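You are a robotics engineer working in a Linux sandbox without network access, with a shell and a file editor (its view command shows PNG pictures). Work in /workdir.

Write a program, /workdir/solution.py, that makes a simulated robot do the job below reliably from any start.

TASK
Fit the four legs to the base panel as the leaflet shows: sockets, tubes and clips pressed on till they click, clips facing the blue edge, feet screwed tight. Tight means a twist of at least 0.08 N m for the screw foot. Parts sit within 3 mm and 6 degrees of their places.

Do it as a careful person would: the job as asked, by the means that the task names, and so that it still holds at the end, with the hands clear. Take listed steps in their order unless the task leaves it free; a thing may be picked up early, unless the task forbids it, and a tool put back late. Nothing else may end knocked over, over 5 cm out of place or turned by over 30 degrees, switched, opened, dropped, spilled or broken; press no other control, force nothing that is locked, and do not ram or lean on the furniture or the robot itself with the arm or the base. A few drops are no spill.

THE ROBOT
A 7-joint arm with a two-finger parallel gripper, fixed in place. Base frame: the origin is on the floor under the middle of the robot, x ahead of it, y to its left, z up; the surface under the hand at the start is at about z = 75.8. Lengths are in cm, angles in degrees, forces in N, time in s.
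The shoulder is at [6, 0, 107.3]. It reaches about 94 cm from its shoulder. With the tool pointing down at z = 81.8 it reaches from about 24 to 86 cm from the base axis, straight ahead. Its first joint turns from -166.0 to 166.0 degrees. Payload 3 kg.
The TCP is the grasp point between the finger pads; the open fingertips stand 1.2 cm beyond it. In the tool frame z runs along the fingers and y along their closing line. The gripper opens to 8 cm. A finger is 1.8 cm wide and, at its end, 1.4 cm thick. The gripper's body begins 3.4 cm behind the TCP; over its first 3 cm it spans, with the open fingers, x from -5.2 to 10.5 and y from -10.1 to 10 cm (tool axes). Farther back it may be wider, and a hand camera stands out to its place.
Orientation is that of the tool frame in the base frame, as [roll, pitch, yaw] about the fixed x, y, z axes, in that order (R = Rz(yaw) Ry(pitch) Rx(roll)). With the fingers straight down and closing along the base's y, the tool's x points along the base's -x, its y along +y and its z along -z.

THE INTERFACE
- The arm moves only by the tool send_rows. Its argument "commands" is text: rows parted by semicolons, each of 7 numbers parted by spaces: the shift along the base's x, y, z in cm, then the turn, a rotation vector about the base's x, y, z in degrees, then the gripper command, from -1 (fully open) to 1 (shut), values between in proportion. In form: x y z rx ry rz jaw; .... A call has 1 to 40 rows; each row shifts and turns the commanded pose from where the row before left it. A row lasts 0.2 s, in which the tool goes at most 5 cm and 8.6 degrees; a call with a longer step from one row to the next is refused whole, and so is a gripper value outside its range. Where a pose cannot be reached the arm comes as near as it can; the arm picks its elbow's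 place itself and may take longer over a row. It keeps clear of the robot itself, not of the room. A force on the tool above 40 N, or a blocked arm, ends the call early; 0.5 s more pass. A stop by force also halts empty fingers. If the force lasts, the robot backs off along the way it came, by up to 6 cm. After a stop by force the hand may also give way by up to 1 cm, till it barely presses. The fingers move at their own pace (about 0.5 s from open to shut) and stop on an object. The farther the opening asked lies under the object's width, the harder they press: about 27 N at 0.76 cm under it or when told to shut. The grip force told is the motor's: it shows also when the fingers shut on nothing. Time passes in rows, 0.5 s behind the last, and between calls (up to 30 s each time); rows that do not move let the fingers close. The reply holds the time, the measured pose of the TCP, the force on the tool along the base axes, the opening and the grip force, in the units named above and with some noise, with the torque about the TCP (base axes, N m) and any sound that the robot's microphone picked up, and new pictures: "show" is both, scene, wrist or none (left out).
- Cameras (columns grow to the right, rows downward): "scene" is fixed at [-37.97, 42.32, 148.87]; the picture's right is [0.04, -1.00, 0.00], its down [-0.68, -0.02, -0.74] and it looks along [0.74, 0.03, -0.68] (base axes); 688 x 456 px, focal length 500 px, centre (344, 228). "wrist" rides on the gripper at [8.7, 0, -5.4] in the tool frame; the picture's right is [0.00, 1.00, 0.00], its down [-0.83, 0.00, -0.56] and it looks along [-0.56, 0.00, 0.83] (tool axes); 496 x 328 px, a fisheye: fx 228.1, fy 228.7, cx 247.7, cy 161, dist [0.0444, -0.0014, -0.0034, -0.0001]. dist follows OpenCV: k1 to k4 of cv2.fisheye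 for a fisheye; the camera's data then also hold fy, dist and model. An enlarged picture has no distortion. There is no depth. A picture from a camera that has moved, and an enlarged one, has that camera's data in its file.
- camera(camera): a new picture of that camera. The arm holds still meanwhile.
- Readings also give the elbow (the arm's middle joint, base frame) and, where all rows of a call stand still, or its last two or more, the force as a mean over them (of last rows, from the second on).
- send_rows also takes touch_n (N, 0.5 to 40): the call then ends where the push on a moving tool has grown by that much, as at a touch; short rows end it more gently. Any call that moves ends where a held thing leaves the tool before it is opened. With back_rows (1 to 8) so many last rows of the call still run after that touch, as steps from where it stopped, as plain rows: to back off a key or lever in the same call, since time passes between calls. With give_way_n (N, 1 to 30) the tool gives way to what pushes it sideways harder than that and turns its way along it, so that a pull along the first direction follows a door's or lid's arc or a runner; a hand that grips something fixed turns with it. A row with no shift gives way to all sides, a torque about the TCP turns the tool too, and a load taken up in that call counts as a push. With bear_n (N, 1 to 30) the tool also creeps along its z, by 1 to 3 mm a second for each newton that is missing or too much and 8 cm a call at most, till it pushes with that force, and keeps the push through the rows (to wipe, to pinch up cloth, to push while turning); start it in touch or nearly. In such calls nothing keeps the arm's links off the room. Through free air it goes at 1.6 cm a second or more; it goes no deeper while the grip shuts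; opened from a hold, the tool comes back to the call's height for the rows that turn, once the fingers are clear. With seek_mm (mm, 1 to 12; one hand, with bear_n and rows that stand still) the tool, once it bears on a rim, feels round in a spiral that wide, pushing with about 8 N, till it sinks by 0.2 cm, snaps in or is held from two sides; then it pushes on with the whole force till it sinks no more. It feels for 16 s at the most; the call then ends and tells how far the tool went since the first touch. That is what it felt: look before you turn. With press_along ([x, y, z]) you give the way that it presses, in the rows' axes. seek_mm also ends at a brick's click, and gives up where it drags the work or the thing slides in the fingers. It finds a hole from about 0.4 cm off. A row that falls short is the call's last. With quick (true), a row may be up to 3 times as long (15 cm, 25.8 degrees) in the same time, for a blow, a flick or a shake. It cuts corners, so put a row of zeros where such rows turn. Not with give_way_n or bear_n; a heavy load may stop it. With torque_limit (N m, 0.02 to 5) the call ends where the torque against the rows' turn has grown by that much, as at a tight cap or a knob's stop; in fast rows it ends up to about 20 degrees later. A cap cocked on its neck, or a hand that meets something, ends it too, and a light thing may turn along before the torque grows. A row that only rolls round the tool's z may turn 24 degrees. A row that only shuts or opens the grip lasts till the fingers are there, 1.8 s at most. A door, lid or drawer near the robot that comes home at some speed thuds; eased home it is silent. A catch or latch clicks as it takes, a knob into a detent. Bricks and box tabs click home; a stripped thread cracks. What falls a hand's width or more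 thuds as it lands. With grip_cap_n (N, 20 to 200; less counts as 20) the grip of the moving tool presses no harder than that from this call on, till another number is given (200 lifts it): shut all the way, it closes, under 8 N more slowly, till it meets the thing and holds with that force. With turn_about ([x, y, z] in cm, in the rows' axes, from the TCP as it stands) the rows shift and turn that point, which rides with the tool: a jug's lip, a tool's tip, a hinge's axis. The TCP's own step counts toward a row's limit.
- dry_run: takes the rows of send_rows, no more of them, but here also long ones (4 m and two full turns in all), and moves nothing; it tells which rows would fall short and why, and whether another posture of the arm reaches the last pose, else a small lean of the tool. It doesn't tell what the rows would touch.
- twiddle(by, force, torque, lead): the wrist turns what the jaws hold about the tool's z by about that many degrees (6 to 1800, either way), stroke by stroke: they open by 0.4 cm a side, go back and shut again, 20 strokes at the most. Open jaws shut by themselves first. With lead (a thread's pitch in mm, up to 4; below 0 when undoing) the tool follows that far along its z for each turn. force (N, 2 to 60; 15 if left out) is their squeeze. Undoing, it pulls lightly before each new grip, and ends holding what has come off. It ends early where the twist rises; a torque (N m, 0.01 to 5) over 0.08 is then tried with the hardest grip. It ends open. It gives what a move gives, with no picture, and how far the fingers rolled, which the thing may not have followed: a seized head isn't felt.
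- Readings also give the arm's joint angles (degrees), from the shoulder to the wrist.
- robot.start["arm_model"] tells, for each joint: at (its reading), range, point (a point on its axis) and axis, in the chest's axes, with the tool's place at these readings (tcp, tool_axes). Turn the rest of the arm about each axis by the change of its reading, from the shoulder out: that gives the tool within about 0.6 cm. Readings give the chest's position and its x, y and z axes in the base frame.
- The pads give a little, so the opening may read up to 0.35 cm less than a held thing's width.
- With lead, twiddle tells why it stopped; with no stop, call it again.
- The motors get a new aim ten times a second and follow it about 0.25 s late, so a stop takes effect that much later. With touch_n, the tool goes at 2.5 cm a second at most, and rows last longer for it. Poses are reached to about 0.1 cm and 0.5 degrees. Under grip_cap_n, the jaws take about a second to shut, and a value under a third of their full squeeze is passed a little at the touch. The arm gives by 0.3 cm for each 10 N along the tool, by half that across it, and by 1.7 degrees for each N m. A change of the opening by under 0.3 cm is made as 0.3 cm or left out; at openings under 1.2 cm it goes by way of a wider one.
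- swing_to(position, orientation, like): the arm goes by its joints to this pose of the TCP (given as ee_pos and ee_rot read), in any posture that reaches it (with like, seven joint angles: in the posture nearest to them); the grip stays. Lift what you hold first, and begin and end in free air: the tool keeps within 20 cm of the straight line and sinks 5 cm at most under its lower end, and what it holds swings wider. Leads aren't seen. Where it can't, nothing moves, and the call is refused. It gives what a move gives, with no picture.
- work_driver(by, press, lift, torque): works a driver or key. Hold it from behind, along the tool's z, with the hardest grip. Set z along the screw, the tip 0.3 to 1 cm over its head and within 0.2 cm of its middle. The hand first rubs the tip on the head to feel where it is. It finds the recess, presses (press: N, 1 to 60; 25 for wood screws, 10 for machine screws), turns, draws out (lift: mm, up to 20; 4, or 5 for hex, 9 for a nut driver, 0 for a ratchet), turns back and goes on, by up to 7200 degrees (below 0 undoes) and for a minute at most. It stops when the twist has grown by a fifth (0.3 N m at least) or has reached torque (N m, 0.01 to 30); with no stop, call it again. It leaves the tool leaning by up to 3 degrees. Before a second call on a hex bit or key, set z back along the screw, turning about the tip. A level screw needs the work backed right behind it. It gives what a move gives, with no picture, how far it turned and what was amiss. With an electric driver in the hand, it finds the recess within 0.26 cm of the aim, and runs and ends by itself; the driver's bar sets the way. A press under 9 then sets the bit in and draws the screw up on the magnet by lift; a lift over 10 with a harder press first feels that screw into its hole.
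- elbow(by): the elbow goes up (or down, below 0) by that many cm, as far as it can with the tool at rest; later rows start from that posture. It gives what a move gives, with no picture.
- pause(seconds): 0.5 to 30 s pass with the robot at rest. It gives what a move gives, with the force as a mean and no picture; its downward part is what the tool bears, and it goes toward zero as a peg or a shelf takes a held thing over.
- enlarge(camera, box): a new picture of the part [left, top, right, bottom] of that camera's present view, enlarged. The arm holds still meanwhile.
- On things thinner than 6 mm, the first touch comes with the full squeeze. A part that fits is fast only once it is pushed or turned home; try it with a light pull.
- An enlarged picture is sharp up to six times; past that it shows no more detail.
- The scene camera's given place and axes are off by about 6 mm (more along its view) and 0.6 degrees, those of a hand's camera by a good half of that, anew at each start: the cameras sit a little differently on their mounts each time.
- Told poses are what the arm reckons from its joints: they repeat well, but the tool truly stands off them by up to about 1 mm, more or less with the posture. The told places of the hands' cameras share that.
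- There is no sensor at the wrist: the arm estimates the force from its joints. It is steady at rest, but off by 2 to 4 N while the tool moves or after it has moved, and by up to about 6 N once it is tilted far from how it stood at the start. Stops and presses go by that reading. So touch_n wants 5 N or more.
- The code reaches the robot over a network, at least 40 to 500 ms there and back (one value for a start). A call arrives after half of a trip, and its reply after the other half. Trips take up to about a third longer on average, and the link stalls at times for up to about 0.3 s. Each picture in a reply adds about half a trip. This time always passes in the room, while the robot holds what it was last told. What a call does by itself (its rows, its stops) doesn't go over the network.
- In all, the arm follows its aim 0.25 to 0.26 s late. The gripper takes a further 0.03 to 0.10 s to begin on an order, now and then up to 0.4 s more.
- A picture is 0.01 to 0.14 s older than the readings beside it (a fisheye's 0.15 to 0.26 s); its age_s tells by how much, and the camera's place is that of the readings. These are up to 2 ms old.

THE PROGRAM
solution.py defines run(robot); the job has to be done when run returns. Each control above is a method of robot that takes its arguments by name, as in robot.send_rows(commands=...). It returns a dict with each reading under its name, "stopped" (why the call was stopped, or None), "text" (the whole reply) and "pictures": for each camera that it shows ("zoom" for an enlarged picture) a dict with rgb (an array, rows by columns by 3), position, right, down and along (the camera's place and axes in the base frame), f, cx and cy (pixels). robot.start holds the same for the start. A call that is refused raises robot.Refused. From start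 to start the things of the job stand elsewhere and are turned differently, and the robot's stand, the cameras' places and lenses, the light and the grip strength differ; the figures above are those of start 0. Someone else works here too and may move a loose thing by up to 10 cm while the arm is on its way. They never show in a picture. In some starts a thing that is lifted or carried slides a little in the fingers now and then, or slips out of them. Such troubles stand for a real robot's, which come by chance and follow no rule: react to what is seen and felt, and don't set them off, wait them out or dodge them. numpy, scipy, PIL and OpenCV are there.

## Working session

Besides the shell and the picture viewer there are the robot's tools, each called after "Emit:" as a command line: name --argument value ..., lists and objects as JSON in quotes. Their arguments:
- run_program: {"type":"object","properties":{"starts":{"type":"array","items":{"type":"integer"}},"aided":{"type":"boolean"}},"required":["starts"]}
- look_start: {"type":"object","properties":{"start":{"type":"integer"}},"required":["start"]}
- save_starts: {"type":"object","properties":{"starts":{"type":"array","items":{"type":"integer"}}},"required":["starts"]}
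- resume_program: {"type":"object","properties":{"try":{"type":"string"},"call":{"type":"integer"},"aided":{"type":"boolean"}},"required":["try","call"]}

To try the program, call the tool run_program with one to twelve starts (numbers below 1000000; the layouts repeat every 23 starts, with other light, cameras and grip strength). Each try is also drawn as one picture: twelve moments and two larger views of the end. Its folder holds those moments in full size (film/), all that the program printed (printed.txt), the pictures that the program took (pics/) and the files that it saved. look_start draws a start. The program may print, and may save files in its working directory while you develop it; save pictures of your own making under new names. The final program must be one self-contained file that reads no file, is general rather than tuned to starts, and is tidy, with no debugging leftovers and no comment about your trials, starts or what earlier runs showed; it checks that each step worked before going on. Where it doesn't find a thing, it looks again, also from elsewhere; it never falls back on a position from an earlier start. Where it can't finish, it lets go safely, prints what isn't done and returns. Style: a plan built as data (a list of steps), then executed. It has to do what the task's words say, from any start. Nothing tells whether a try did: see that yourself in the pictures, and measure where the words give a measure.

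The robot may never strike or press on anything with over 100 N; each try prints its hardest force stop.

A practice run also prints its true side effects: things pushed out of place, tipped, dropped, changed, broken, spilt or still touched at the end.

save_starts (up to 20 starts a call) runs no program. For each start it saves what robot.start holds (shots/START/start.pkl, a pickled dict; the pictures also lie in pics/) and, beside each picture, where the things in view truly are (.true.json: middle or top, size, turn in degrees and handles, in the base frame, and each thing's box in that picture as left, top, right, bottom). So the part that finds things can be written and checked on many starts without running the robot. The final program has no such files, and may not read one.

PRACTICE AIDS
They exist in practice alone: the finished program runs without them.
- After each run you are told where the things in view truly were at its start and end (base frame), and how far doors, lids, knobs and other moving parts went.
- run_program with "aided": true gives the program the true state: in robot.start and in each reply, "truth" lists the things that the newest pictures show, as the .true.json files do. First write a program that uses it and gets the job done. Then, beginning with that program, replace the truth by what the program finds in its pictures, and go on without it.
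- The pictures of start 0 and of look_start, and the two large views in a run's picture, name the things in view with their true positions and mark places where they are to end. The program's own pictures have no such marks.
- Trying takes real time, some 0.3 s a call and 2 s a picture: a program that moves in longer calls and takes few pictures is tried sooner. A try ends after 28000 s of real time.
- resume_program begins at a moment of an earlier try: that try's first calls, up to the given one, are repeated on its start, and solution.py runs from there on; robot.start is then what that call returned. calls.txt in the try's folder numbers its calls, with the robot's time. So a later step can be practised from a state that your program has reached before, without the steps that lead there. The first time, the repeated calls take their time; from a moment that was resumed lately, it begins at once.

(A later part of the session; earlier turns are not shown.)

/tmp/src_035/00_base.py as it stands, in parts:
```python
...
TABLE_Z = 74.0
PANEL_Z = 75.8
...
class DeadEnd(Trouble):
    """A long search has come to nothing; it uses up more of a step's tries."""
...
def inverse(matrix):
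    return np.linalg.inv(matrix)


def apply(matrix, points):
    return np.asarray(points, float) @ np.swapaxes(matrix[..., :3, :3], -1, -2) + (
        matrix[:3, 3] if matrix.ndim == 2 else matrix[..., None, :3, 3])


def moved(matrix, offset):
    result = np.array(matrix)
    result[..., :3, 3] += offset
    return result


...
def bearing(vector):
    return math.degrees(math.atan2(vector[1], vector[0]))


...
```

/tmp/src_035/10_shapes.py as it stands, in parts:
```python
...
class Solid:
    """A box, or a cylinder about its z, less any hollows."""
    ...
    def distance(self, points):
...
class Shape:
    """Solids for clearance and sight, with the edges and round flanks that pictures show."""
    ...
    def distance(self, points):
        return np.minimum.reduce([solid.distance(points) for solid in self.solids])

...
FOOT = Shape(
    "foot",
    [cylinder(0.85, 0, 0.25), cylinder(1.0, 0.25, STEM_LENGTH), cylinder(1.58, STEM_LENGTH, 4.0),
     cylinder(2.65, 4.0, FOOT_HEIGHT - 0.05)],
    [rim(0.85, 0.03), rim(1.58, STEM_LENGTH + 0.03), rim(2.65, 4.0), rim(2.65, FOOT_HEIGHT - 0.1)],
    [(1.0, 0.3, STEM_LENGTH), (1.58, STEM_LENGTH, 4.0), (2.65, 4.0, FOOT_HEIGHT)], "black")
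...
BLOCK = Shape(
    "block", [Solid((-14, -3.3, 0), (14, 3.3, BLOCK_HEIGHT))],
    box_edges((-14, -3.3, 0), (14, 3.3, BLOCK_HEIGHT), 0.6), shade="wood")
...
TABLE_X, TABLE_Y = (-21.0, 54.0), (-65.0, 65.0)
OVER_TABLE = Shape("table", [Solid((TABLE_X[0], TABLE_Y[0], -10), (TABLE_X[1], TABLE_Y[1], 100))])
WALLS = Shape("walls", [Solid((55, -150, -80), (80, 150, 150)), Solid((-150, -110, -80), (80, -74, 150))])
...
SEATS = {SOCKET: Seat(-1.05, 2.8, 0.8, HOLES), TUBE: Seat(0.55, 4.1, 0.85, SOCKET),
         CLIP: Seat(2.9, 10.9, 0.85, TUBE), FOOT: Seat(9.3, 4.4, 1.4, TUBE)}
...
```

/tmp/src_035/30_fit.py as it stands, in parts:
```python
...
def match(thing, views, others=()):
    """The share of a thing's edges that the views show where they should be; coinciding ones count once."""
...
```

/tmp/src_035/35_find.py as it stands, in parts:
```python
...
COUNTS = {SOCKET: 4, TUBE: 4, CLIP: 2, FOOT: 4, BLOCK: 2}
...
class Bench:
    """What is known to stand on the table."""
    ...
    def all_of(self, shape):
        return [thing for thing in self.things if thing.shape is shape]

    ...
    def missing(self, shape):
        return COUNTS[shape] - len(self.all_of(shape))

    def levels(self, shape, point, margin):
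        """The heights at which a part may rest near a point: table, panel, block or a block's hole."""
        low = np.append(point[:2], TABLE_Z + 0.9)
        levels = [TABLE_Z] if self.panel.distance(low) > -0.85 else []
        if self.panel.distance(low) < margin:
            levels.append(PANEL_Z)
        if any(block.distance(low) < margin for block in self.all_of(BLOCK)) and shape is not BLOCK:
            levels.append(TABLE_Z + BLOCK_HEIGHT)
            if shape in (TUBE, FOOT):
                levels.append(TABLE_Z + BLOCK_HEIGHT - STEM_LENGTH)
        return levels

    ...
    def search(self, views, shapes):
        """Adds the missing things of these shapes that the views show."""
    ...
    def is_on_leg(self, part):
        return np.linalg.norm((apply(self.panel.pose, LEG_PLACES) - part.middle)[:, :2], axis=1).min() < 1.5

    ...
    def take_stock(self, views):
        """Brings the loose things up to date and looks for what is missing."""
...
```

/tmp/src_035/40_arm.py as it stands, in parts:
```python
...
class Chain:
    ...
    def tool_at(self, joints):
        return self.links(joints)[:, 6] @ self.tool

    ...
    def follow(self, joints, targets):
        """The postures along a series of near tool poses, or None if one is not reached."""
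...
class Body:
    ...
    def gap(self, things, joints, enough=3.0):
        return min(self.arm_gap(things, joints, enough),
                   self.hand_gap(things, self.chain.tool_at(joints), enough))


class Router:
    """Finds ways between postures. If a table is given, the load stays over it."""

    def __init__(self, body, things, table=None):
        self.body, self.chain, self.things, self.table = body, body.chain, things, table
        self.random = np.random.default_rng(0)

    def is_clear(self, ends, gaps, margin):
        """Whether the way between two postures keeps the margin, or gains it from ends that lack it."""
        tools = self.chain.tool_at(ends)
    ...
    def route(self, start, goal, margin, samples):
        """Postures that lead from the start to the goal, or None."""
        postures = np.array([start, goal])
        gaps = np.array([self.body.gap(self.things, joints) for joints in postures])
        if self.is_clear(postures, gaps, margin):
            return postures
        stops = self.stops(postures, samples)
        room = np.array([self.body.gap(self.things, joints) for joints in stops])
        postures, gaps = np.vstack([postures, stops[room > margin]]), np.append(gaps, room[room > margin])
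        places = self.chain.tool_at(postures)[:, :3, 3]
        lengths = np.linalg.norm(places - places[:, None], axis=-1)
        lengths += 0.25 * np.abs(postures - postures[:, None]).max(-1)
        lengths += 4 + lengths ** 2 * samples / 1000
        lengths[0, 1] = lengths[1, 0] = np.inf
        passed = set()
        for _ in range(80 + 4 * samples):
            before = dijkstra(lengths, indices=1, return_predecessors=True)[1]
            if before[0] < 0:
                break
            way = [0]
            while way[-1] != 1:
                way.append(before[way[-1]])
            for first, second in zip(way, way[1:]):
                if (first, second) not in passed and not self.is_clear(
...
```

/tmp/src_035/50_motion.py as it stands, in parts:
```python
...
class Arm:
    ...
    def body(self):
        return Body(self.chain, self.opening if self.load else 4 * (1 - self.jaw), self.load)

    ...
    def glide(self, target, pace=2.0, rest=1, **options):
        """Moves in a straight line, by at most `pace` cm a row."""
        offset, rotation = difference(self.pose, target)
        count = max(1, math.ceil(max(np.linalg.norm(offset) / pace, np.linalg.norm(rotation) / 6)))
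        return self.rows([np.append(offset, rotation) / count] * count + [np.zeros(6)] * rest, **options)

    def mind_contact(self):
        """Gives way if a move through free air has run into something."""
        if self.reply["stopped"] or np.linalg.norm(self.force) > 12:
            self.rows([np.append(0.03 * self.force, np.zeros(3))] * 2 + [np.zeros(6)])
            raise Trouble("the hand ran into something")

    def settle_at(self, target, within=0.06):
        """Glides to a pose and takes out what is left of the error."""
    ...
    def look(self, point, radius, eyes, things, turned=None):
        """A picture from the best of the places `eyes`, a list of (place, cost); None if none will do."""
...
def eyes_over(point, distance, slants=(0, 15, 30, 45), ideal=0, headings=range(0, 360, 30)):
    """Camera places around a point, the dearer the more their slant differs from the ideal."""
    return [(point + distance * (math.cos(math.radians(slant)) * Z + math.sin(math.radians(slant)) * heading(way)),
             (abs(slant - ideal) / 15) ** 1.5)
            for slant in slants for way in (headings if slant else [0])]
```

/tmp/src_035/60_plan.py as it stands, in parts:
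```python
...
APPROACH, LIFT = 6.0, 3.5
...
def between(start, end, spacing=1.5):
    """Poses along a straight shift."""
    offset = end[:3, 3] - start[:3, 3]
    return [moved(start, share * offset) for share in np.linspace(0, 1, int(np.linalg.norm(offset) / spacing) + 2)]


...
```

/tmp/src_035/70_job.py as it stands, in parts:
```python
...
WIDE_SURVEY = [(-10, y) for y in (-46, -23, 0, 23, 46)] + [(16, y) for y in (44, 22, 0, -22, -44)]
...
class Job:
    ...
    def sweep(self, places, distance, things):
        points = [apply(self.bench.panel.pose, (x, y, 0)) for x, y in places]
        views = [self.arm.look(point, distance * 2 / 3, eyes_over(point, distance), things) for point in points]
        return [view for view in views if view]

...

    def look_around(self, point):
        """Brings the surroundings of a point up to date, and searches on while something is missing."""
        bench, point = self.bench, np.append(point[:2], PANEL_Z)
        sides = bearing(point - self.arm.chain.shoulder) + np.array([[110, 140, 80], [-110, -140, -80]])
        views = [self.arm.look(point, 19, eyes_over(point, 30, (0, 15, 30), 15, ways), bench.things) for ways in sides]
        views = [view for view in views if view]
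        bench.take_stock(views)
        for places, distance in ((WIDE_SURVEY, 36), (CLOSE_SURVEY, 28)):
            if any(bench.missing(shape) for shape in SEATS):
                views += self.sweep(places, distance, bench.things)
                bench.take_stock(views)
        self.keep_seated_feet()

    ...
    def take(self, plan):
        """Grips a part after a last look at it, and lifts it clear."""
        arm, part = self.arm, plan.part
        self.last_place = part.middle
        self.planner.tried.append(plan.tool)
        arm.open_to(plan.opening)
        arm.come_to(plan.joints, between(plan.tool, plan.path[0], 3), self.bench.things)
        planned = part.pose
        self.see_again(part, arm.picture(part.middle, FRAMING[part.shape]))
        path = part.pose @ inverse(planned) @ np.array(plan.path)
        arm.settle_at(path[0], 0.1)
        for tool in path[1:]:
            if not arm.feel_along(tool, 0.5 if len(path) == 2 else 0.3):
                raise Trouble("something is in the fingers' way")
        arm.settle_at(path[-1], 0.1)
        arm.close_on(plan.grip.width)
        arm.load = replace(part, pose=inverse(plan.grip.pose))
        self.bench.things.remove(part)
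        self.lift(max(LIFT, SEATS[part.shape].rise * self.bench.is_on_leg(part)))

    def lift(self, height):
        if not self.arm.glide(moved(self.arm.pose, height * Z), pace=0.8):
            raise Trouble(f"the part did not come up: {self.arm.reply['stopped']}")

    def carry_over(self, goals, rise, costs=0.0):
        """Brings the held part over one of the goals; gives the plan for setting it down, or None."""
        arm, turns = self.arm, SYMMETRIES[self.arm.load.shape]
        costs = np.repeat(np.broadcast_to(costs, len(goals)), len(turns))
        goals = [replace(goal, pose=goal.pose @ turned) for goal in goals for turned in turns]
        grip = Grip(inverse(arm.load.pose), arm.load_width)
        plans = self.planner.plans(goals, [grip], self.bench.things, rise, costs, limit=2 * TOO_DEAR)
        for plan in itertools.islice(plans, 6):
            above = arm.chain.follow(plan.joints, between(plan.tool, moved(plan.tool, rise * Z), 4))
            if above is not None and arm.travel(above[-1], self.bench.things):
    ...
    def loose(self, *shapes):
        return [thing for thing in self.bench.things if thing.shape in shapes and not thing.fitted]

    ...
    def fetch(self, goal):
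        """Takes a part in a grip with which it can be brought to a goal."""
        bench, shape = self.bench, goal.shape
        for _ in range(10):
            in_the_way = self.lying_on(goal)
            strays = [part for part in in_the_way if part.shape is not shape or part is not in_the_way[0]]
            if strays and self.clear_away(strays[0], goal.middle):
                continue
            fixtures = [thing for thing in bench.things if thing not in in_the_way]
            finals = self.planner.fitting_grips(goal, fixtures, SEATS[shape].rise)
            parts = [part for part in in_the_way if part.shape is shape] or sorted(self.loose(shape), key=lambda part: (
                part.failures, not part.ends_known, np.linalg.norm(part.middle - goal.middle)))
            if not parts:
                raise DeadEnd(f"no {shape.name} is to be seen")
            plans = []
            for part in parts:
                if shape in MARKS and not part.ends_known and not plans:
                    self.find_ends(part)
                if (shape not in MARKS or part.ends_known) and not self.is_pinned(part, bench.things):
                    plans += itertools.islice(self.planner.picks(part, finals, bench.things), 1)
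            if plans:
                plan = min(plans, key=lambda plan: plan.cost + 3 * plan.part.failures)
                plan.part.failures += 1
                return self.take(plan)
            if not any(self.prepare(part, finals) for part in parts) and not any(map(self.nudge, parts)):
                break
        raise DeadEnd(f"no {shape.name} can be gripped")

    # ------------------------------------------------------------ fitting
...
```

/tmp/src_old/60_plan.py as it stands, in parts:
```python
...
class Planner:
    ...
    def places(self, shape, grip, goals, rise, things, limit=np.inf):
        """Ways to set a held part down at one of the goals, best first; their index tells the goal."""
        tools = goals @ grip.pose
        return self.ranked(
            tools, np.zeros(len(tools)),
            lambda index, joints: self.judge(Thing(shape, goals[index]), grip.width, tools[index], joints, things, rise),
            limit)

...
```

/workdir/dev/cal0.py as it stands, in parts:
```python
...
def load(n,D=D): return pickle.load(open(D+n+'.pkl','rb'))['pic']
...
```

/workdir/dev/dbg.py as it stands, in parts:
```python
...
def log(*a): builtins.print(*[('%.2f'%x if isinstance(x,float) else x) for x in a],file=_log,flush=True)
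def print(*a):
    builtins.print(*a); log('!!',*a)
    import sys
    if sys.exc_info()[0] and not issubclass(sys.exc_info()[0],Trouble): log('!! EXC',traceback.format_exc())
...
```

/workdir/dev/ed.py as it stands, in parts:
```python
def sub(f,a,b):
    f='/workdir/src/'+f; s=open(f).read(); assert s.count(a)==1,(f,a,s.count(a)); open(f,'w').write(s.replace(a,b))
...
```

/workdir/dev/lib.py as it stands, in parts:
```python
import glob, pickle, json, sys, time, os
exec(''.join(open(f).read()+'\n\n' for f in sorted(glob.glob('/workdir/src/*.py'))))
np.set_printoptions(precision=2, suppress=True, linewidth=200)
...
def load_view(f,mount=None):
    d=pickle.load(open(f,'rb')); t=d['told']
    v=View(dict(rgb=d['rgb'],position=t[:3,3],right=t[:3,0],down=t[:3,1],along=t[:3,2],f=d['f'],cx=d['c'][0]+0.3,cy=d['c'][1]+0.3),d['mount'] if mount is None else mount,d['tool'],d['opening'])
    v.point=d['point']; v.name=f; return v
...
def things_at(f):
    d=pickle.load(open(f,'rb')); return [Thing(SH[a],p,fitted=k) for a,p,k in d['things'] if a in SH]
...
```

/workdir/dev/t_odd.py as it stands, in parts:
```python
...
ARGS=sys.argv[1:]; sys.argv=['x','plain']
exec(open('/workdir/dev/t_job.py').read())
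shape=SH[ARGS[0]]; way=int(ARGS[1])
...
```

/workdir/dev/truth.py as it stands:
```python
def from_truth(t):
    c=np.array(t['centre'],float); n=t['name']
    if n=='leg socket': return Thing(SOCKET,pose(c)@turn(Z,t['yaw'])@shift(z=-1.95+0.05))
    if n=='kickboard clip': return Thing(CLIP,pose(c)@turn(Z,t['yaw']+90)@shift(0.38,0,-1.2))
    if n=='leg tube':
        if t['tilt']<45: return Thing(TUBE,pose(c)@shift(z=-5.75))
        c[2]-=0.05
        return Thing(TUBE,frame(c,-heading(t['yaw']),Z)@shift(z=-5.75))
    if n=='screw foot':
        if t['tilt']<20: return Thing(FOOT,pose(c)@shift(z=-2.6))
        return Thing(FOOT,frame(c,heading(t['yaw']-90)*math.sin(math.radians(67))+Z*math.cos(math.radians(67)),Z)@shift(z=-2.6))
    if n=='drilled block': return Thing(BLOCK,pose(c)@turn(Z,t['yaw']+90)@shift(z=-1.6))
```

```bash
cd /workdir; cat > /tmp/slips.py <<'E'
exec(open('/workdir/dev/lib.py').read())
import re
for d in sorted(glob.glob('runs/0[123]*_start*')):
    if not os.path.exists(d+'/log.txt') or int(d[5:8])<14: continue
    L=open(d+'/log.txt').read().split('\n')
    fs=sorted(glob.glob(d+'/v*.pkl'))
    for i,l in enumerate(L):
        if l.startswith('!!') and 'slipped' in l:
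            m=re.match(r'\s+(\d+) (\w+) ([\d.]+) (\[.*?\])',L[i-1])
            if not m: continue
            n=int(m[1]); p=np.array(json.loads(m[4]))
            tk=[x for x in L[:i] if x.startswith('take ')]
            if not tk: continue
            tk=tk[-1]; kind=tk.split()[1]; p0=np.array([float(x) for x in re.search(r'\[(.*?)\]',tk)[1].split()])
            before=[f for f in fs if int(f[-8:-4])<n]
            if not before: continue
            tb=things_at(before[-1]); P=tb[0].pose
            st=next((j for j in range(i,len(L)) if L[j].startswith('stock')),None)
            nn=next((int(x.split()[0]) for x in L[st:] if ' picture ' in x),None) if st else None
            new=None
            if nn:
                ta=things_at(d+'/v%04d.pkl'%nn)
                c=[t for t in ta if t.shape.name==kind and not t.fitted and all(np.linalg.norm(t.middle-o.middle)>1 for o in tb if o.shape is t.shape and np.linalg.norm(o.middle-p0)>1.5)]
                if c: new=min(c,key=lambda t:np.linalg.norm(t.middle-p))
            u=apply(inverse(P),p)
            print(d[5:],kind,m[2],'h %.0f'%(p[2]-74),'uv %.0f %.0f'%(u[0],u[1]),'from %.0f %.0f'%tuple(apply(inverse(P),p0)[:2]), ('-> %.0f %.0f d=%.0f'%(*apply(inverse(P),new.middle)[:2],np.linalg.norm((new.middle-p)[:2])) if new else 'LOST'), 'OK' if any('All four' in x for x in L) else 'fail')
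E
OMP_NUM_THREADS=1 python /tmp/slips.py
```

```text
014_start27 socket send_ h 7 uv 3 -25 from 3 -25 -> 3 -25 d=0 fail
021_start29 clip send_ h 5 uv 13 -28 from 13 -28 -> 15 -30 d=2 OK
021_start32 tube swing h 8 uv 20 27 from 20 48 -> 19 22 d=5 fail
021_start32 clip swing h 16 uv 18 -8 from 30 -32 -> 23 -17 d=10 fail
021_start33 socket send_ h 7 uv 8 31 from 8 31 -> 9 31 d=1 OK
021_start33 socket send_ h 7 uv -4 28 from -4 28 -> -2 25 d=3 OK
021_start33 socket swing h 6 uv -8 -15 from -2 25 -> -8 -12 d=3 OK
021_start33 tube send_ h 5 uv 20 37 from 23 34 -> 23 35 d=4 OK
021_start33 clip send_ h 5 uv 20 -44 from 19 -44 -> 21 -45 d=1 OK
022_start35 socket send_ h 7 uv 9 -26 from 9 -26 -> 10 -26 d=1 fail
022_start35 foot send_ h 8 uv 3 0 from 26 30 -> 10 -1 d=7 fail
022_start35 foot swing h 18 uv -3 -26 from -9 -54 -> -0 -30 d=6 fail
022_start35 foot swing h 13 uv -0 -30 from -0 -30 -> 0 -31 d=1 fail
022_start39 socket swing h 13 uv 5 -15 from 8 -25 -> 5 -17 d=2 fail
022_start39 tube swing h 9 uv 22 -26 from 25 -30 -> 19 -28 d=4 fail
022_start39 foot send_ h 8 uv -6 -1 from -4 -1 LOST fail
026_start46 socket swing h 15 uv 3 -36 from -4 -47 -> 2 -38 d=2 OK
026_start51 socket send_ h 7 uv 22 -4 from 22 -4 -> 22 -5 d=1 fail
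026_start51 socket swing h 13 uv 18 -9 from 22 -5 -> 17 -11 d=3 fail
034_start43 tube send_ h 5 uv 13 -46 from 15 -47 -> 16 -46 d=3 OK
034_start43 clip swing h 14 uv 15 11 from 22 33 -> 19 10 d=4 OK
035_start65 tube send_ h 5 uv -2 49 from 1 51 -> 1 51 d=4 OK
036_start70 socket send_ h 6 uv 22 -41 from 22 -41 -> 22 -41 d=0 OK
036_start70 socket swing h 9 uv -2 -4 from -9 53 -> -1 -1 d=4 OK
036_start71 tube swing h 11 uv -14 -42 from -16 -47 -> -16 -41 d=2 fail
036_start71 tube swing h 15 uv -17 37 from -19 47 LOST fail
036_start72 socket swing h 7 uv -5 -11 from 8 24 -> -4 -7 d=4 OK
036_start72 foot send_ h 8 uv 2 51 from 2 51 -> 2 52 d=1 OK
```

```bash
cd /workdir; python - <<'E'
exec(open('/workdir/dev/ed.py').read())
sub('35_find.py','''        levels = [TABLE_Z] if self.panel.distance(low) > -0.85 else []
        if self.panel.distance(low) < margin:
            levels.append(PANEL_Z)
        if any(block.distance(low) < margin for block in self.all_of(BLOCK)) and shape is not BLOCK:
''','''        to_panel = self.panel.distance(low)
        to_block = min((block.distance(low) for block in self.all_of(BLOCK) if shape is not BLOCK), default=np.inf)
        levels = [TABLE_Z] if min(to_panel, to_block) > -0.85 else []
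        if to_panel < margin:
            levels.append(PANEL_Z)
        if to_block < margin:
''')
sub('10_shapes.py','''OVER_TABLE = Shape("table", [Solid((TABLE_X[0], TABLE_Y[0], -10),''','''BRINK = 12.0   # a part that falls this near to the table's edge may well go over it
OVER_TABLE = Shape("table", [Solid((TABLE_X[0], TABLE_Y[0], -100),''')
sub('40_arm.py','''        places = self.chain.tool_at(postures)[:, :3, 3]
        lengths = np.linalg.norm(places - places[:, None], axis=-1)
        lengths += 0.25 * np.abs(postures - postures[:, None]).max(-1)
        lengths += 4 + lengths ** 2 * samples / 1000
''','''        places = self.chain.tool_at(postures)[:, :3, 3]
        lengths = np.linalg.norm(places - places[:, None], axis=-1)
        lengths += 0.25 * np.abs(postures - postures[:, None]).max(-1)
        lengths += 4 + lengths ** 2 * samples / 1000
        if self.table:
            lengths += 5 * np.maximum(BRINK + self.table.distance(places), 0)
''')
sub('40_arm.py','If a table is given, the load stays over it."""','If a table is given, the load stays over it, and off its brink if it can."""')
sub('70_job.py','''        self.lift(max(LIFT, SEATS[part.shape].rise * self.bench.is_on_leg(part)))
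''','''        self.lift(max(LIFT, SEATS[part.shape].rise * self.bench.is_on_leg(part)))
        self.leave_brink()

    def leave_brink(self):
        """Carries a part that was taken near the table's front edge inward, low over the table."""
        arm, panel = self.arm, self.bench.panel.pose
        lacking = TABLE_X[0] + BRINK - apply(inverse(panel) @ arm.pose, arm.load.middle)[0]
        for length, up in itertools.product(np.arange(lacking, 2, -1.5), (0, 1.5, 3)):
            corner = moved(arm.pose, up * Z)
            rising, onward = between(arm.pose, corner), between(corner, moved(corner, length * panel[:3, 0]), 1)
            postures = arm.chain.follow(arm.joints, rising + onward)
            if postures is not None and arm.body().gap(self.bench.things, postures[len(rising):]) > 1.2:
                arm.glide(corner, pace=0.8, rest=0)
                return arm.settle_at(onward[-1], 0.3)
''')
sub('70_job.py','''    def look_around(self, point):
        """Brings the surroundings of a point up to date, and searches on while something is missing."""
        bench, point = self.bench, np.append(point[:2], PANEL_Z)
        sides = bearing(point - self.arm.chain.shoulder) + np.array([[110, 140, 80], [-110, -140, -80]])
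        views = [self.arm.look(point, 19, eyes_over(point, 30, (0, 15, 30), 15, ways), bench.things) for ways in sides]
        views = [view for view in views if view]
        bench.take_stock(views)
''','''    def views_of(self, point):
        """Pictures of the surroundings of a point from two sides."""
        point, things = np.append(point[:2], PANEL_Z), self.bench.things
        sides = bearing(point - self.arm.chain.shoulder) + np.array([[110, 140, 80], [-110, -140, -80]])
        views = [self.arm.look(point, 19, eyes_over(point, 30, (0, 15, 30), 15, ways), things) for ways in sides]
        return [view for view in views if view]

    def search_anew(self, parts):
        """Forgets parts whose poses are in doubt and looks for them on the whole table."""
        bench = self.bench
        views = [view for part in parts for view in self.views_of(part.middle)]
        views += self.sweep(WIDE_SURVEY, 36, bench.things)
        bench.things[:] = [thing for thing in bench.things if thing not in parts]
        bench.take_stock(views)

    def look_around(self, point):
        """Brings the surroundings of a point up to date, and searches on while something is missing."""
        bench, views = self.bench, self.views_of(point)
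        bench.take_stock(views)
''')
sub('70_job.py','''                break
        raise DeadEnd(f"no {shape.name} can be gripped")''','''                break
        self.search_anew(self.loose(shape))
        raise DeadEnd(f"no {shape.name} can be gripped")''')
E
awk 'length>120' src/*.py; sed -n 1,200p dev/t_job.py; grep -n "class Thing" -B2 -A45 src/10_shapes.py
```

```text
# whole job on a kinematic stand-in; usage: t_job.py mode case.. (case = layout + 100*seed); modes: plain, moved, random
exec(open('/workdir/dev/lib.py').read())
import builtins, traceback
V=os.environ.get('V')
class Fake:
    class Refused(Exception): pass
    def __init__(s,n):
        s.start=start_of(n); s.chain=Chain(s.start); s.q=np.array(s.start['joint angles'],float); s.cmd=s.chain.tool_at(s.q)[0]; s.w=8.; s.hold=0; s.job=None; s.worst=(9,''); s.calls=0; s.short=0
    def reply(s,text=''):
        T=s.chain.tool_at(s.q)[0]; s.calls+=1
        return {'ee_pos':T[:3,3],'ee_rot':roll_pitch_yaw(T),'joint angles':s.q,'gripper_width':s.w,'force':[0,0,0],'text':text,'stopped':None}
    def watch(s,q,tag):
        if s.job.bench and not s.job.shoving:
            g=Body(s.chain,s.w).gap(s.job.bench.things,q,1.0)
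            if g<s.worst[0]: s.worst=(round(float(g),2),tag+' '+s.job.now)
    def send_rows(s,commands,**k):
        for r in commands.split(';'):
            v=np.array(r.split(),float)
            if np.linalg.norm(v[:3])>5 or np.linalg.norm(v[3:6])>8.6: raise s.Refused('long row')
            s.w=max(4*(1-v[6]),s.hold if s.w>=s.hold-1e-6 else 0)
            if v[:6].any():
                s.cmd=moved(s.cmd,v[:3]); s.cmd[:3,:3]=Rotation.from_rotvec(np.radians(v[3:6])).as_matrix()@s.cmd[:3,:3]
                q,met=s.chain.solve(s.cmd[None],s.q,14,relax=False); s.q=q[0]
                if not met[0]: s.short+=1; s.cmd=s.chain.tool_at(s.q)[0]
                s.watch(s.q,'rows')
        return s.reply()
    def swing_to(s,position,orientation,like):
        for q in np.linspace(s.q,like,6)[1:]: s.watch(q,'swing')
        s.q=np.array(like); s.cmd=s.chain.tool_at(s.q)[0]; return s.reply()
    def twiddle(s,**k):
        s.send_rows('0 0 -0.9 0 0 0 -0.7'); return s.reply('rose to the torque')
class FV:
    def __init__(s,arm): s.eye=(arm.pose@CAMERA)[:3,3]
    def shows(s,p): return False
Arm.picture=lambda s,p,r:FV(s)
def _press(s,lowest,unl,h): s.glide(moved(s.pose,(lowest+0.7-s.pose[2,3])*Z)); return True
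Arm.press=_press
Job.see_again=lambda s,p,v:None
def _sl(s,v):
    arm=s.arm
    if MODE!='plain' and rng.random()<0.06: arm.load.pose=shift(rng.normal()*.3,0,abs(rng.normal())*.5)@turn(Y,rng.normal()*8)@arm.load.pose; s.notes.append('slid')
    return replace(arm.load,pose=arm.pose@arm.load.pose)
Job.see_load=_sl
Job.confirm=lambda s,p:p
Bench.take_stock=lambda s,v:None
def end_vote(t,z,v,o):
    if t.ends_known: return 1.0
    if not hasattr(t,'right'): t.right=rng.random()<(.5 if abs(t.pose[2,2])<.5 or MODE=='random' or MODE=='moved' and t.shape is TUBE else 1)
    return 0.6 if t.right else -0.6
_nudge=Job.nudge
def nudge(s,p):
    s.shoving=True; t=time.time(); a=p.middle; r=_nudge(s,p); s.shoving=False; s.notes.append('nudge %s %s %.1fcm %ds'%(p.shape.name,r,np.linalg.norm(p.middle-a),time.time()-t)); return r
Job.nudge=nudge
_take=Job.take
def take(s,p):
    s.arm.robot.hold=p.grip.width-0.04; s.shoving=len(p.path)>2; s.takes+=1
    if V: builtins.print('  take',p.part.shape.name,p.part.middle,p.grip.kind,round(p.cost,1))
    _take(s,p); s.shoving=False
Job.take=take
_route=Router.route
def route(s,a,b,m,n):
    t=time.time(); r=_route(s,a,b,m,n); RT.append((m,r is not None,time.time()-t))
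    if r is None and m==ROUTE_TIERS[-1][0]: pickle.dump((a,b,[(t.shape.name,t.pose) for t in s.things],s.body.load and (s.body.load.shape.name,s.body.load.pose),job.arm.opening),open('/tmp/noroute_%s_%d.pkl'%(MODE,case),'wb'))
    return r
Router.route=route
def scatter(things,part,radius,shoulder):
    others=[t for t in things if t is not part and t.shape is not WALLS]
    for _ in range(3000):
        ways=rests(part.shape); w=ways[rng.choice({SOCKET:[0,0,0,0,1,2],TUBE:[1,1,1,0],CLIP:[0,0,0,1,2,3],FOOT:[0,0,2,1]}[part.shape])][0][0]
        if radius<20 and part.base<74.3: new=moved(pose(part.middle)@turn(Z,rng.uniform(-30,30))@pose(-part.middle)@part.pose,heading(rng.uniform(0,360))*rng.uniform(3,radius))
        else: new=moved(turn(Z,rng.uniform(0,360))@w,np.append((part.middle+heading(rng.uniform(0,360))*rng.uniform(3,radius))[:2],TABLE_Z))
        t=replace(part,pose=new); u,v,_=apply(inverse(things[0].pose),t.middle); r=np.hypot(*(t.middle-shoulder)[:2])
        if -17<u<40 and abs(v)<60 and 33<r<(89 if radius<20 else 85) and gap_to(others,apply(new,t.shape.skin))>1.0: part.pose=new; return
MODE=sys.argv[1]
for case in map(int,sys.argv[2:]):
    n=case%100; rng=np.random.default_rng(case); RT=[]; t0=time.time()
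    rob=Fake(n); job=rob.job=Job(rob); job.shoving=False; job.now=''; job.notes=[]; job.takes=0; job.arm.note(rob.reply())
    things=layout_of(n); b=Bench(things[0].pose); b.things+=things[2:]; job.arm.table=Thing(OVER_TABLE,things[0].pose)
    job.bench=b; job.sweep(WIDE_SURVEY[-1:],36,b.things); rob.worst=(9,"")
    loose=job.loose(*SEATS)
    for i in rng.permutation(len(loose))[:dict(plain=0,moved=4,random=14)[MODE]]: scatter(b.things,loose[i],10 if MODE=='moved' else 80,job.arm.chain.shoulder)
    print=lambda *a:(job.notes.append(' '.join(map(str,a)).replace('press on the ','')),V and builtins.print(*a))
    ok=True
    try:
        for step in build_plan()[2:]:
            job.now=step.name
            if V: builtins.print(step.name,round(time.time()-t0))
            if not carry_out(job,step):
                ok=False; pickle.dump([(t.shape.name,t.pose,t.fitted) for t in b.things],open('/tmp/fail_%s_%d.pkl'%(MODE,case),'wb')); job.stand_down(); break
    except Exception: ok=False; job.notes.append(traceback.format_exc())
    builtins.print(MODE,case,'ok' if ok else 'FAIL','%ds'%(time.time()-t0),'takes',job.takes,'calls',rob.calls,'short',rob.short,'tiers',[sum(r[0]==m and r[1] for r in RT) for m,_,_ in ROUTE_TIERS],'noroute',sum(r[0]==ROUTE_TIERS[-1][0] and not r[1] for r in RT),'rt %ds'%sum(r[2] for r in RT),'gap',rob.worst if rob.worst[0]<0.05 else '',job.notes or '',flush=True)
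225-
226-@dataclass(eq=False)
227:class Thing:
228-    shape: Shape
229-    pose: np.ndarray
230-    score: float = 1.0
231-    fitted: bool = False
232-    ends_known: bool = False
233-    failures: int = 0
234-
235-    @property
236-    def middle(self):
237-        return apply(self.pose, self.shape.middle)
238-
239-    @property
240-    def base(self):
241-        """The height of its lowest point."""
242-        return apply(self.pose, self.shape.skin)[:, 2].min()
243-
244-    @property
245-    def stands_tall(self):
246-        return self.shape in (TUBE, FOOT) and self.pose[2, 2] > 0.9
247-
248-    def distance(self, points):
249-        return self.shape.distance(apply(inverse(self.pose), points))
250-
251-    def hit(self, eye, rays):
252-        return self.shape.hit(apply(inverse(self.pose), eye), rays @ self.pose[:3, :3])
253-
254-
```

```bash
cd /workdir; cat > /tmp/s68.py <<'E'
exec(open('/workdir/dev/lib.py').read())
d=sys.argv[1]
fs=sorted(glob.glob(d+'/v*.pkl'))
k=next(i for i,f in enumerate(fs) if len(pickle.load(open(f,'rb'))['things'] or [])>2)
dd_=pickle.load(open(fs[k],'rb'))
views=[load_view(f,dd_['mount']) for f in fs[:k]]
b=Bench(things_at(fs[k])[0].pose); b.take_stock(views)
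for t in b.things:
    if t.shape in (FOOT,BLOCK): print(t.shape.name,t.middle,round(t.score,2))
print([b.missing(s) for s in COUNTS])
E
OMP_NUM_THREADS=1 python /tmp/s68.py runs/036_start68 > /tmp/a.txt & OMP_NUM_THREADS=1 python /tmp/s68.py runs/035_start62 > /tmp/b.txt; wait; cat /tmp/a.txt /tmp/b.txt
```

```text
block [20.43 67.89 75.62] 0.91
block [80.83 19.16 75.59] 0.76
foot [75.17 -0.5  76.57] 0.82
foot [19.59 84.53 76.56] 0.82
foot [10.92 75.97 76.61] 0.81
foot [87.8  26.65 77.13] 0.8
[0, 0, 0, 0, 0]
block [ 52.57 -28.53  75.48] 0.81
block [50.45 48.3  75.49] 0.8
foot [ 52.03 -16.94  76.5 ] 0.86
foot [42.18 58.74 76.56] 0.85
foot [ 45.49 -41.38  76.56] 0.82
foot [54.05 48.48 77.12] 0.79
[0, 0, 0, 0, 0]
```

```bash
cd /workdir; python - <<'E'
exec(open('/workdir/dev/ed.py').read())
sub('70_job.py','''                arm.glide(corner, pace=0.8, rest=0)
                return arm.settle_at(onward[-1], 0.3)
''','''                arm.glide(corner, pace=0.8, rest=0)
                arm.glide(onward[-1], pace=1.5)
                arm.mind_contact()
                return
''')
s=open('dev/t_job.py').read()
if 'search_anew' not in s:
    s=s.replace("Job.confirm=lambda s,p:p\n","""Job.confirm=lambda s,p:p
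Job.search_anew=lambda s,p:None
_lb=Job.leave_brink
def lb(s):
    u=lambda:apply(inverse(s.bench.panel.pose)@s.arm.pose,s.arm.load.middle)[0]
    a=u(); _lb(s)
    if a<-11: s.notes.append('brink %s %.0f>%.0f'%(s.arm.load.shape.name,a,u()))
Job.leave_brink=lb
""")
    open('dev/t_job.py','w').write(s)
E
(OMP_NUM_THREADS=1 timeout 560 python dev/t_job.py plain 2 0 13 19 8 > /tmp/a.txt 2>&1 & OMP_NUM_THREADS=1 timeout 560 python dev/t_job.py plain 4 18 17 3 1 > /tmp/b.txt 2>&1; wait); cat /tmp/a.txt /tmp/b.txt
```

```text
plain 2 ok 72s takes 15 calls 382 short 0 tiers [51, 0, 1] noroute 0 rt 11s gap  ['brink socket -13>-9', 'brink socket -15>-9', 'brink tube -18>-9', 'brink tube -19>-9', 'brink foot -16>-16']
plain 0 ok 75s takes 16 calls 400 short 0 tiers [53, 1, 0] noroute 0 rt 6s gap  ['brink tube -19>-9', 'brink tube -13>-9', 'brink foot -16>-9', 'brink foot -17>-9']
plain 13 ok 89s takes 17 calls 421 short 0 tiers [54, 2, 0] noroute 0 rt 8s gap  ['brink socket -12>-9', 'brink foot -16>-9', 'brink foot -17>-17', 'brink foot -16>-16']
plain 19 ok 96s takes 16 calls 403 short 0 tiers [52, 2, 0] noroute 4 rt 22s gap  ['brink foot -12>-9', 'brink foot -17>-17']
plain 8 ok 57s takes 15 calls 376 short 0 tiers [52, 0, 0] noroute 0 rt 4s gap  ['brink tube -13>-9', 'brink tube -17>-9', 'brink foot -11>-9', 'brink foot -14>-9']
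plain 4 ok 98s takes 17 calls 426 short 0 tiers [57, 0, 1] noroute 6 rt 30s gap  ['brink tube -19>-9', 'brink tube -19>-13', 'brink tube -16>-9', 'brink foot -15>-9', 'brink foot -16>-16', 'put in the front right foot: the foot cannot be brought to its seat']
plain 18 ok 107s takes 17 calls 419 short 0 tiers [56, 0, 0] noroute 0 rt 6s gap  ['brink socket -15>-9', 'brink tube -19>-9', 'brink foot -12>-9']
plain 17 ok 56s takes 15 calls 380 short 0 tiers [51, 1, 0] noroute 0 rt 5s gap  ['brink socket -16>-9', 'brink tube -15>-9', 'brink tube -19>-9', 'brink tube -17>-9', 'brink foot -17>-17']
plain 3 ok 90s takes 17 calls 418 short 0 tiers [55, 1, 0] noroute 0 rt 6s gap  ['brink socket -12>-9', 'brink socket -13>-9', 'brink tube -16>-9', 'brink tube -18>-9']
plain 1 ok 75s takes 16 calls 394 short 0 tiers [53, 1, 0] noroute 0 rt 5s gap  ['brink foot -16>-9']
```

```bash
cd /workdir; sed 's#/workdir/src/\*.py#/tmp/src_035/*.py#' dev/lib.py > /tmp/lib_old.py; python - <<'E'
s=open('/workdir/dev/t_job.py').read()
i=s.index('_lb=Job.leave_brink'); j=s.index('Job.leave_brink=lb')+len('Job.leave_brink=lb')
open('/tmp/t_job_old.py','w').write((s[:i]+s[j:]).replace('/workdir/dev/lib.py','/tmp/lib_old.py').replace('/tmp/noroute_','/tmp/oldnoroute_'))
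E
(OMP_NUM_THREADS=1 timeout 500 python /tmp/t_job_old.py plain 4 19 > /tmp/a.txt 2>&1 & V=1 OMP_NUM_THREADS=1 timeout 500 python dev/t_job.py plain 4 19 > /tmp/b.txt 2>&1; wait); cat /tmp/a.txt; grep -A40 'put in the rear left' /tmp/b.txt | grep -v '^screw' | cut -c1-200 | grep -E 'foot'
```

```text
plain 4 ok 67s takes 16 calls 392 short 0 tiers [53, 1, 0] noroute 0 rt 6s gap  
plain 19 ok 81s takes 16 calls 402 short 0 tiers [52, 2, 0] noroute 0 rt 9s gap  
put in the rear left foot 55
  take foot [ 63.02 -13.12  76.62] (0, 0) 0.0
put in the rear right foot 58
  take foot [ 8.33 64.74 76.62] (0, 0) 0.0
put in the front left foot 61
  take foot [60.32 31.59 76.6 ] (15, 0) 1.1
put in the front right foot 65
  take foot [15.46 32.83 76.62] (15, 0) 1.5
put in the front right foot: the foot cannot be brought to its seat
  take foot [41.74 34.63 78.39] (0, 0) 0.1
plain 4 ok 93s takes 17 calls 426 short 0 tiers [57, 0, 1] noroute 6 rt 29s gap  ['brink tube -19>-9', 'brink tube -19>-13', 'brink tube -16>-9', 'brink foot -15>-9', 'brink foot -16>-16', 'put in the
put in the rear left foot 67
  take foot [38.13 46.45 76.57] (0, 0) 0.0
put in the rear right foot 70
  take foot [ 48.5  -28.27  76.61] (0, 0) 0.0
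put in the front left foot 73
  take foot [47.56 18.56 76.63] (0, 0) 0.6
put in the front right foot 76
  take foot [ 33.39 -17.11  76.61] (15, 0) 1.9
plain 19 ok 97s takes 16 calls 403 short 0 tiers [52, 2, 0] noroute 4 rt 23s gap  ['brink foot -12>-9', 'brink foot -17>-17']
```

```bash
cd /workdir; python - <<'E'
exec(open('/workdir/dev/ed.py').read())
sub('40_arm.py','''        if self.table:
            lengths += 5''','''        if self.table and not samples:
            lengths += 5''')
E
(OMP_NUM_THREADS=1 timeout 570 python dev/t_job.py plain 4 2 5 6 7 9 > /tmp/a.txt 2>&1 & OMP_NUM_THREADS=1 timeout 570 python dev/t_job.py plain 19 10 11 12 14 15 > /tmp/b.txt 2>&1; wait); cat /tmp/a.txt /tmp/b.txt | cut -c1-250
```

```text
plain 4 ok 69s takes 16 calls 400 short 0 tiers [53, 1, 0] noroute 0 rt 7s gap  ['brink tube -19>-9', 'brink tube -19>-13', 'brink tube -16>-9', 'brink foot -15>-9', 'brink foot -16>-16']
plain 2 ok 65s takes 15 calls 378 short 0 tiers [51, 1, 0] noroute 0 rt 5s gap  ['brink socket -13>-9', 'brink socket -15>-9', 'brink tube -18>-9', 'brink tube -19>-9', 'brink foot -16>-16']
plain 5 ok 94s takes 18 calls 428 short 0 tiers [57, 1, 0] noroute 0 rt 7s gap  ['brink foot -13>-9', 'brink foot -15>-9', 'brink foot -18>-18']
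plain 6 ok 64s takes 15 calls 383 short 0 tiers [51, 1, 0] noroute 0 rt 6s gap  ['brink socket -14>-9', 'brink tube -15>-9', 'brink foot -16>-9', 'brink foot -17>-17']
plain 7 ok 88s takes 15 calls 377 short 0 tiers [52, 0, 0] noroute 0 rt 5s gap  ['brink tube -18>-15', 'brink foot -17>-15', 'brink foot -11>-9', 'brink foot -16>-9']
plain 9 ok 86s takes 17 calls 414 short 0 tiers [56, 0, 0] noroute 0 rt 6s gap  ['brink socket -14>-9', 'brink tube -15>-9', 'brink tube -12>-9', 'brink foot -19>-16']
plain 19 ok 83s takes 16 calls 404 short 0 tiers [52, 2, 0] noroute 0 rt 9s gap  ['brink foot -12>-9', 'brink foot -17>-17']
plain 10 ok 97s takes 17 calls 418 short 0 tiers [56, 0, 0] noroute 0 rt 6s gap  ['brink socket -13>-9', 'brink foot -12>-9', 'brink foot -16>-16', 'brink foot -18>-15']
plain 11 ok 62s takes 15 calls 372 short 0 tiers [51, 1, 0] noroute 0 rt 6s gap  ['brink socket -13>-9', 'brink socket -12>-12', 'brink foot -13>-9', 'brink foot -15>-9']
plain 12 ok 76s takes 16 calls 384 short 0 tiers [54, 0, 0] noroute 0 rt 4s gap  ['brink socket -15>-9', 'brink tube -19>-9', 'brink foot -14>-9', 'brink foot -11>-9']
plain 14 ok 90s takes 17 calls 410 short 0 tiers [54, 2, 0] noroute 0 rt 8s gap  ['brink socket -18>-9', 'brink foot -11>-9', 'brink foot -14>-9']
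plain 15 ok 102s takes 18 calls 436 short 0 tiers [56, 2, 0] noroute 0 rt 9s gap  ['brink socket -15>-9', 'brink tube -19>-9', 'brink foot -16>-16']
```

```bash
cd /workdir; dev/mk; python -c "import ast;ast.parse(open('solution.py').read())"; rm -rf /tmp/src_037; cp -r src /tmp/src_037; df -h /workdir | tail -1
```

```text
/dev/vda        252G  8.8G   73G  11% /
```

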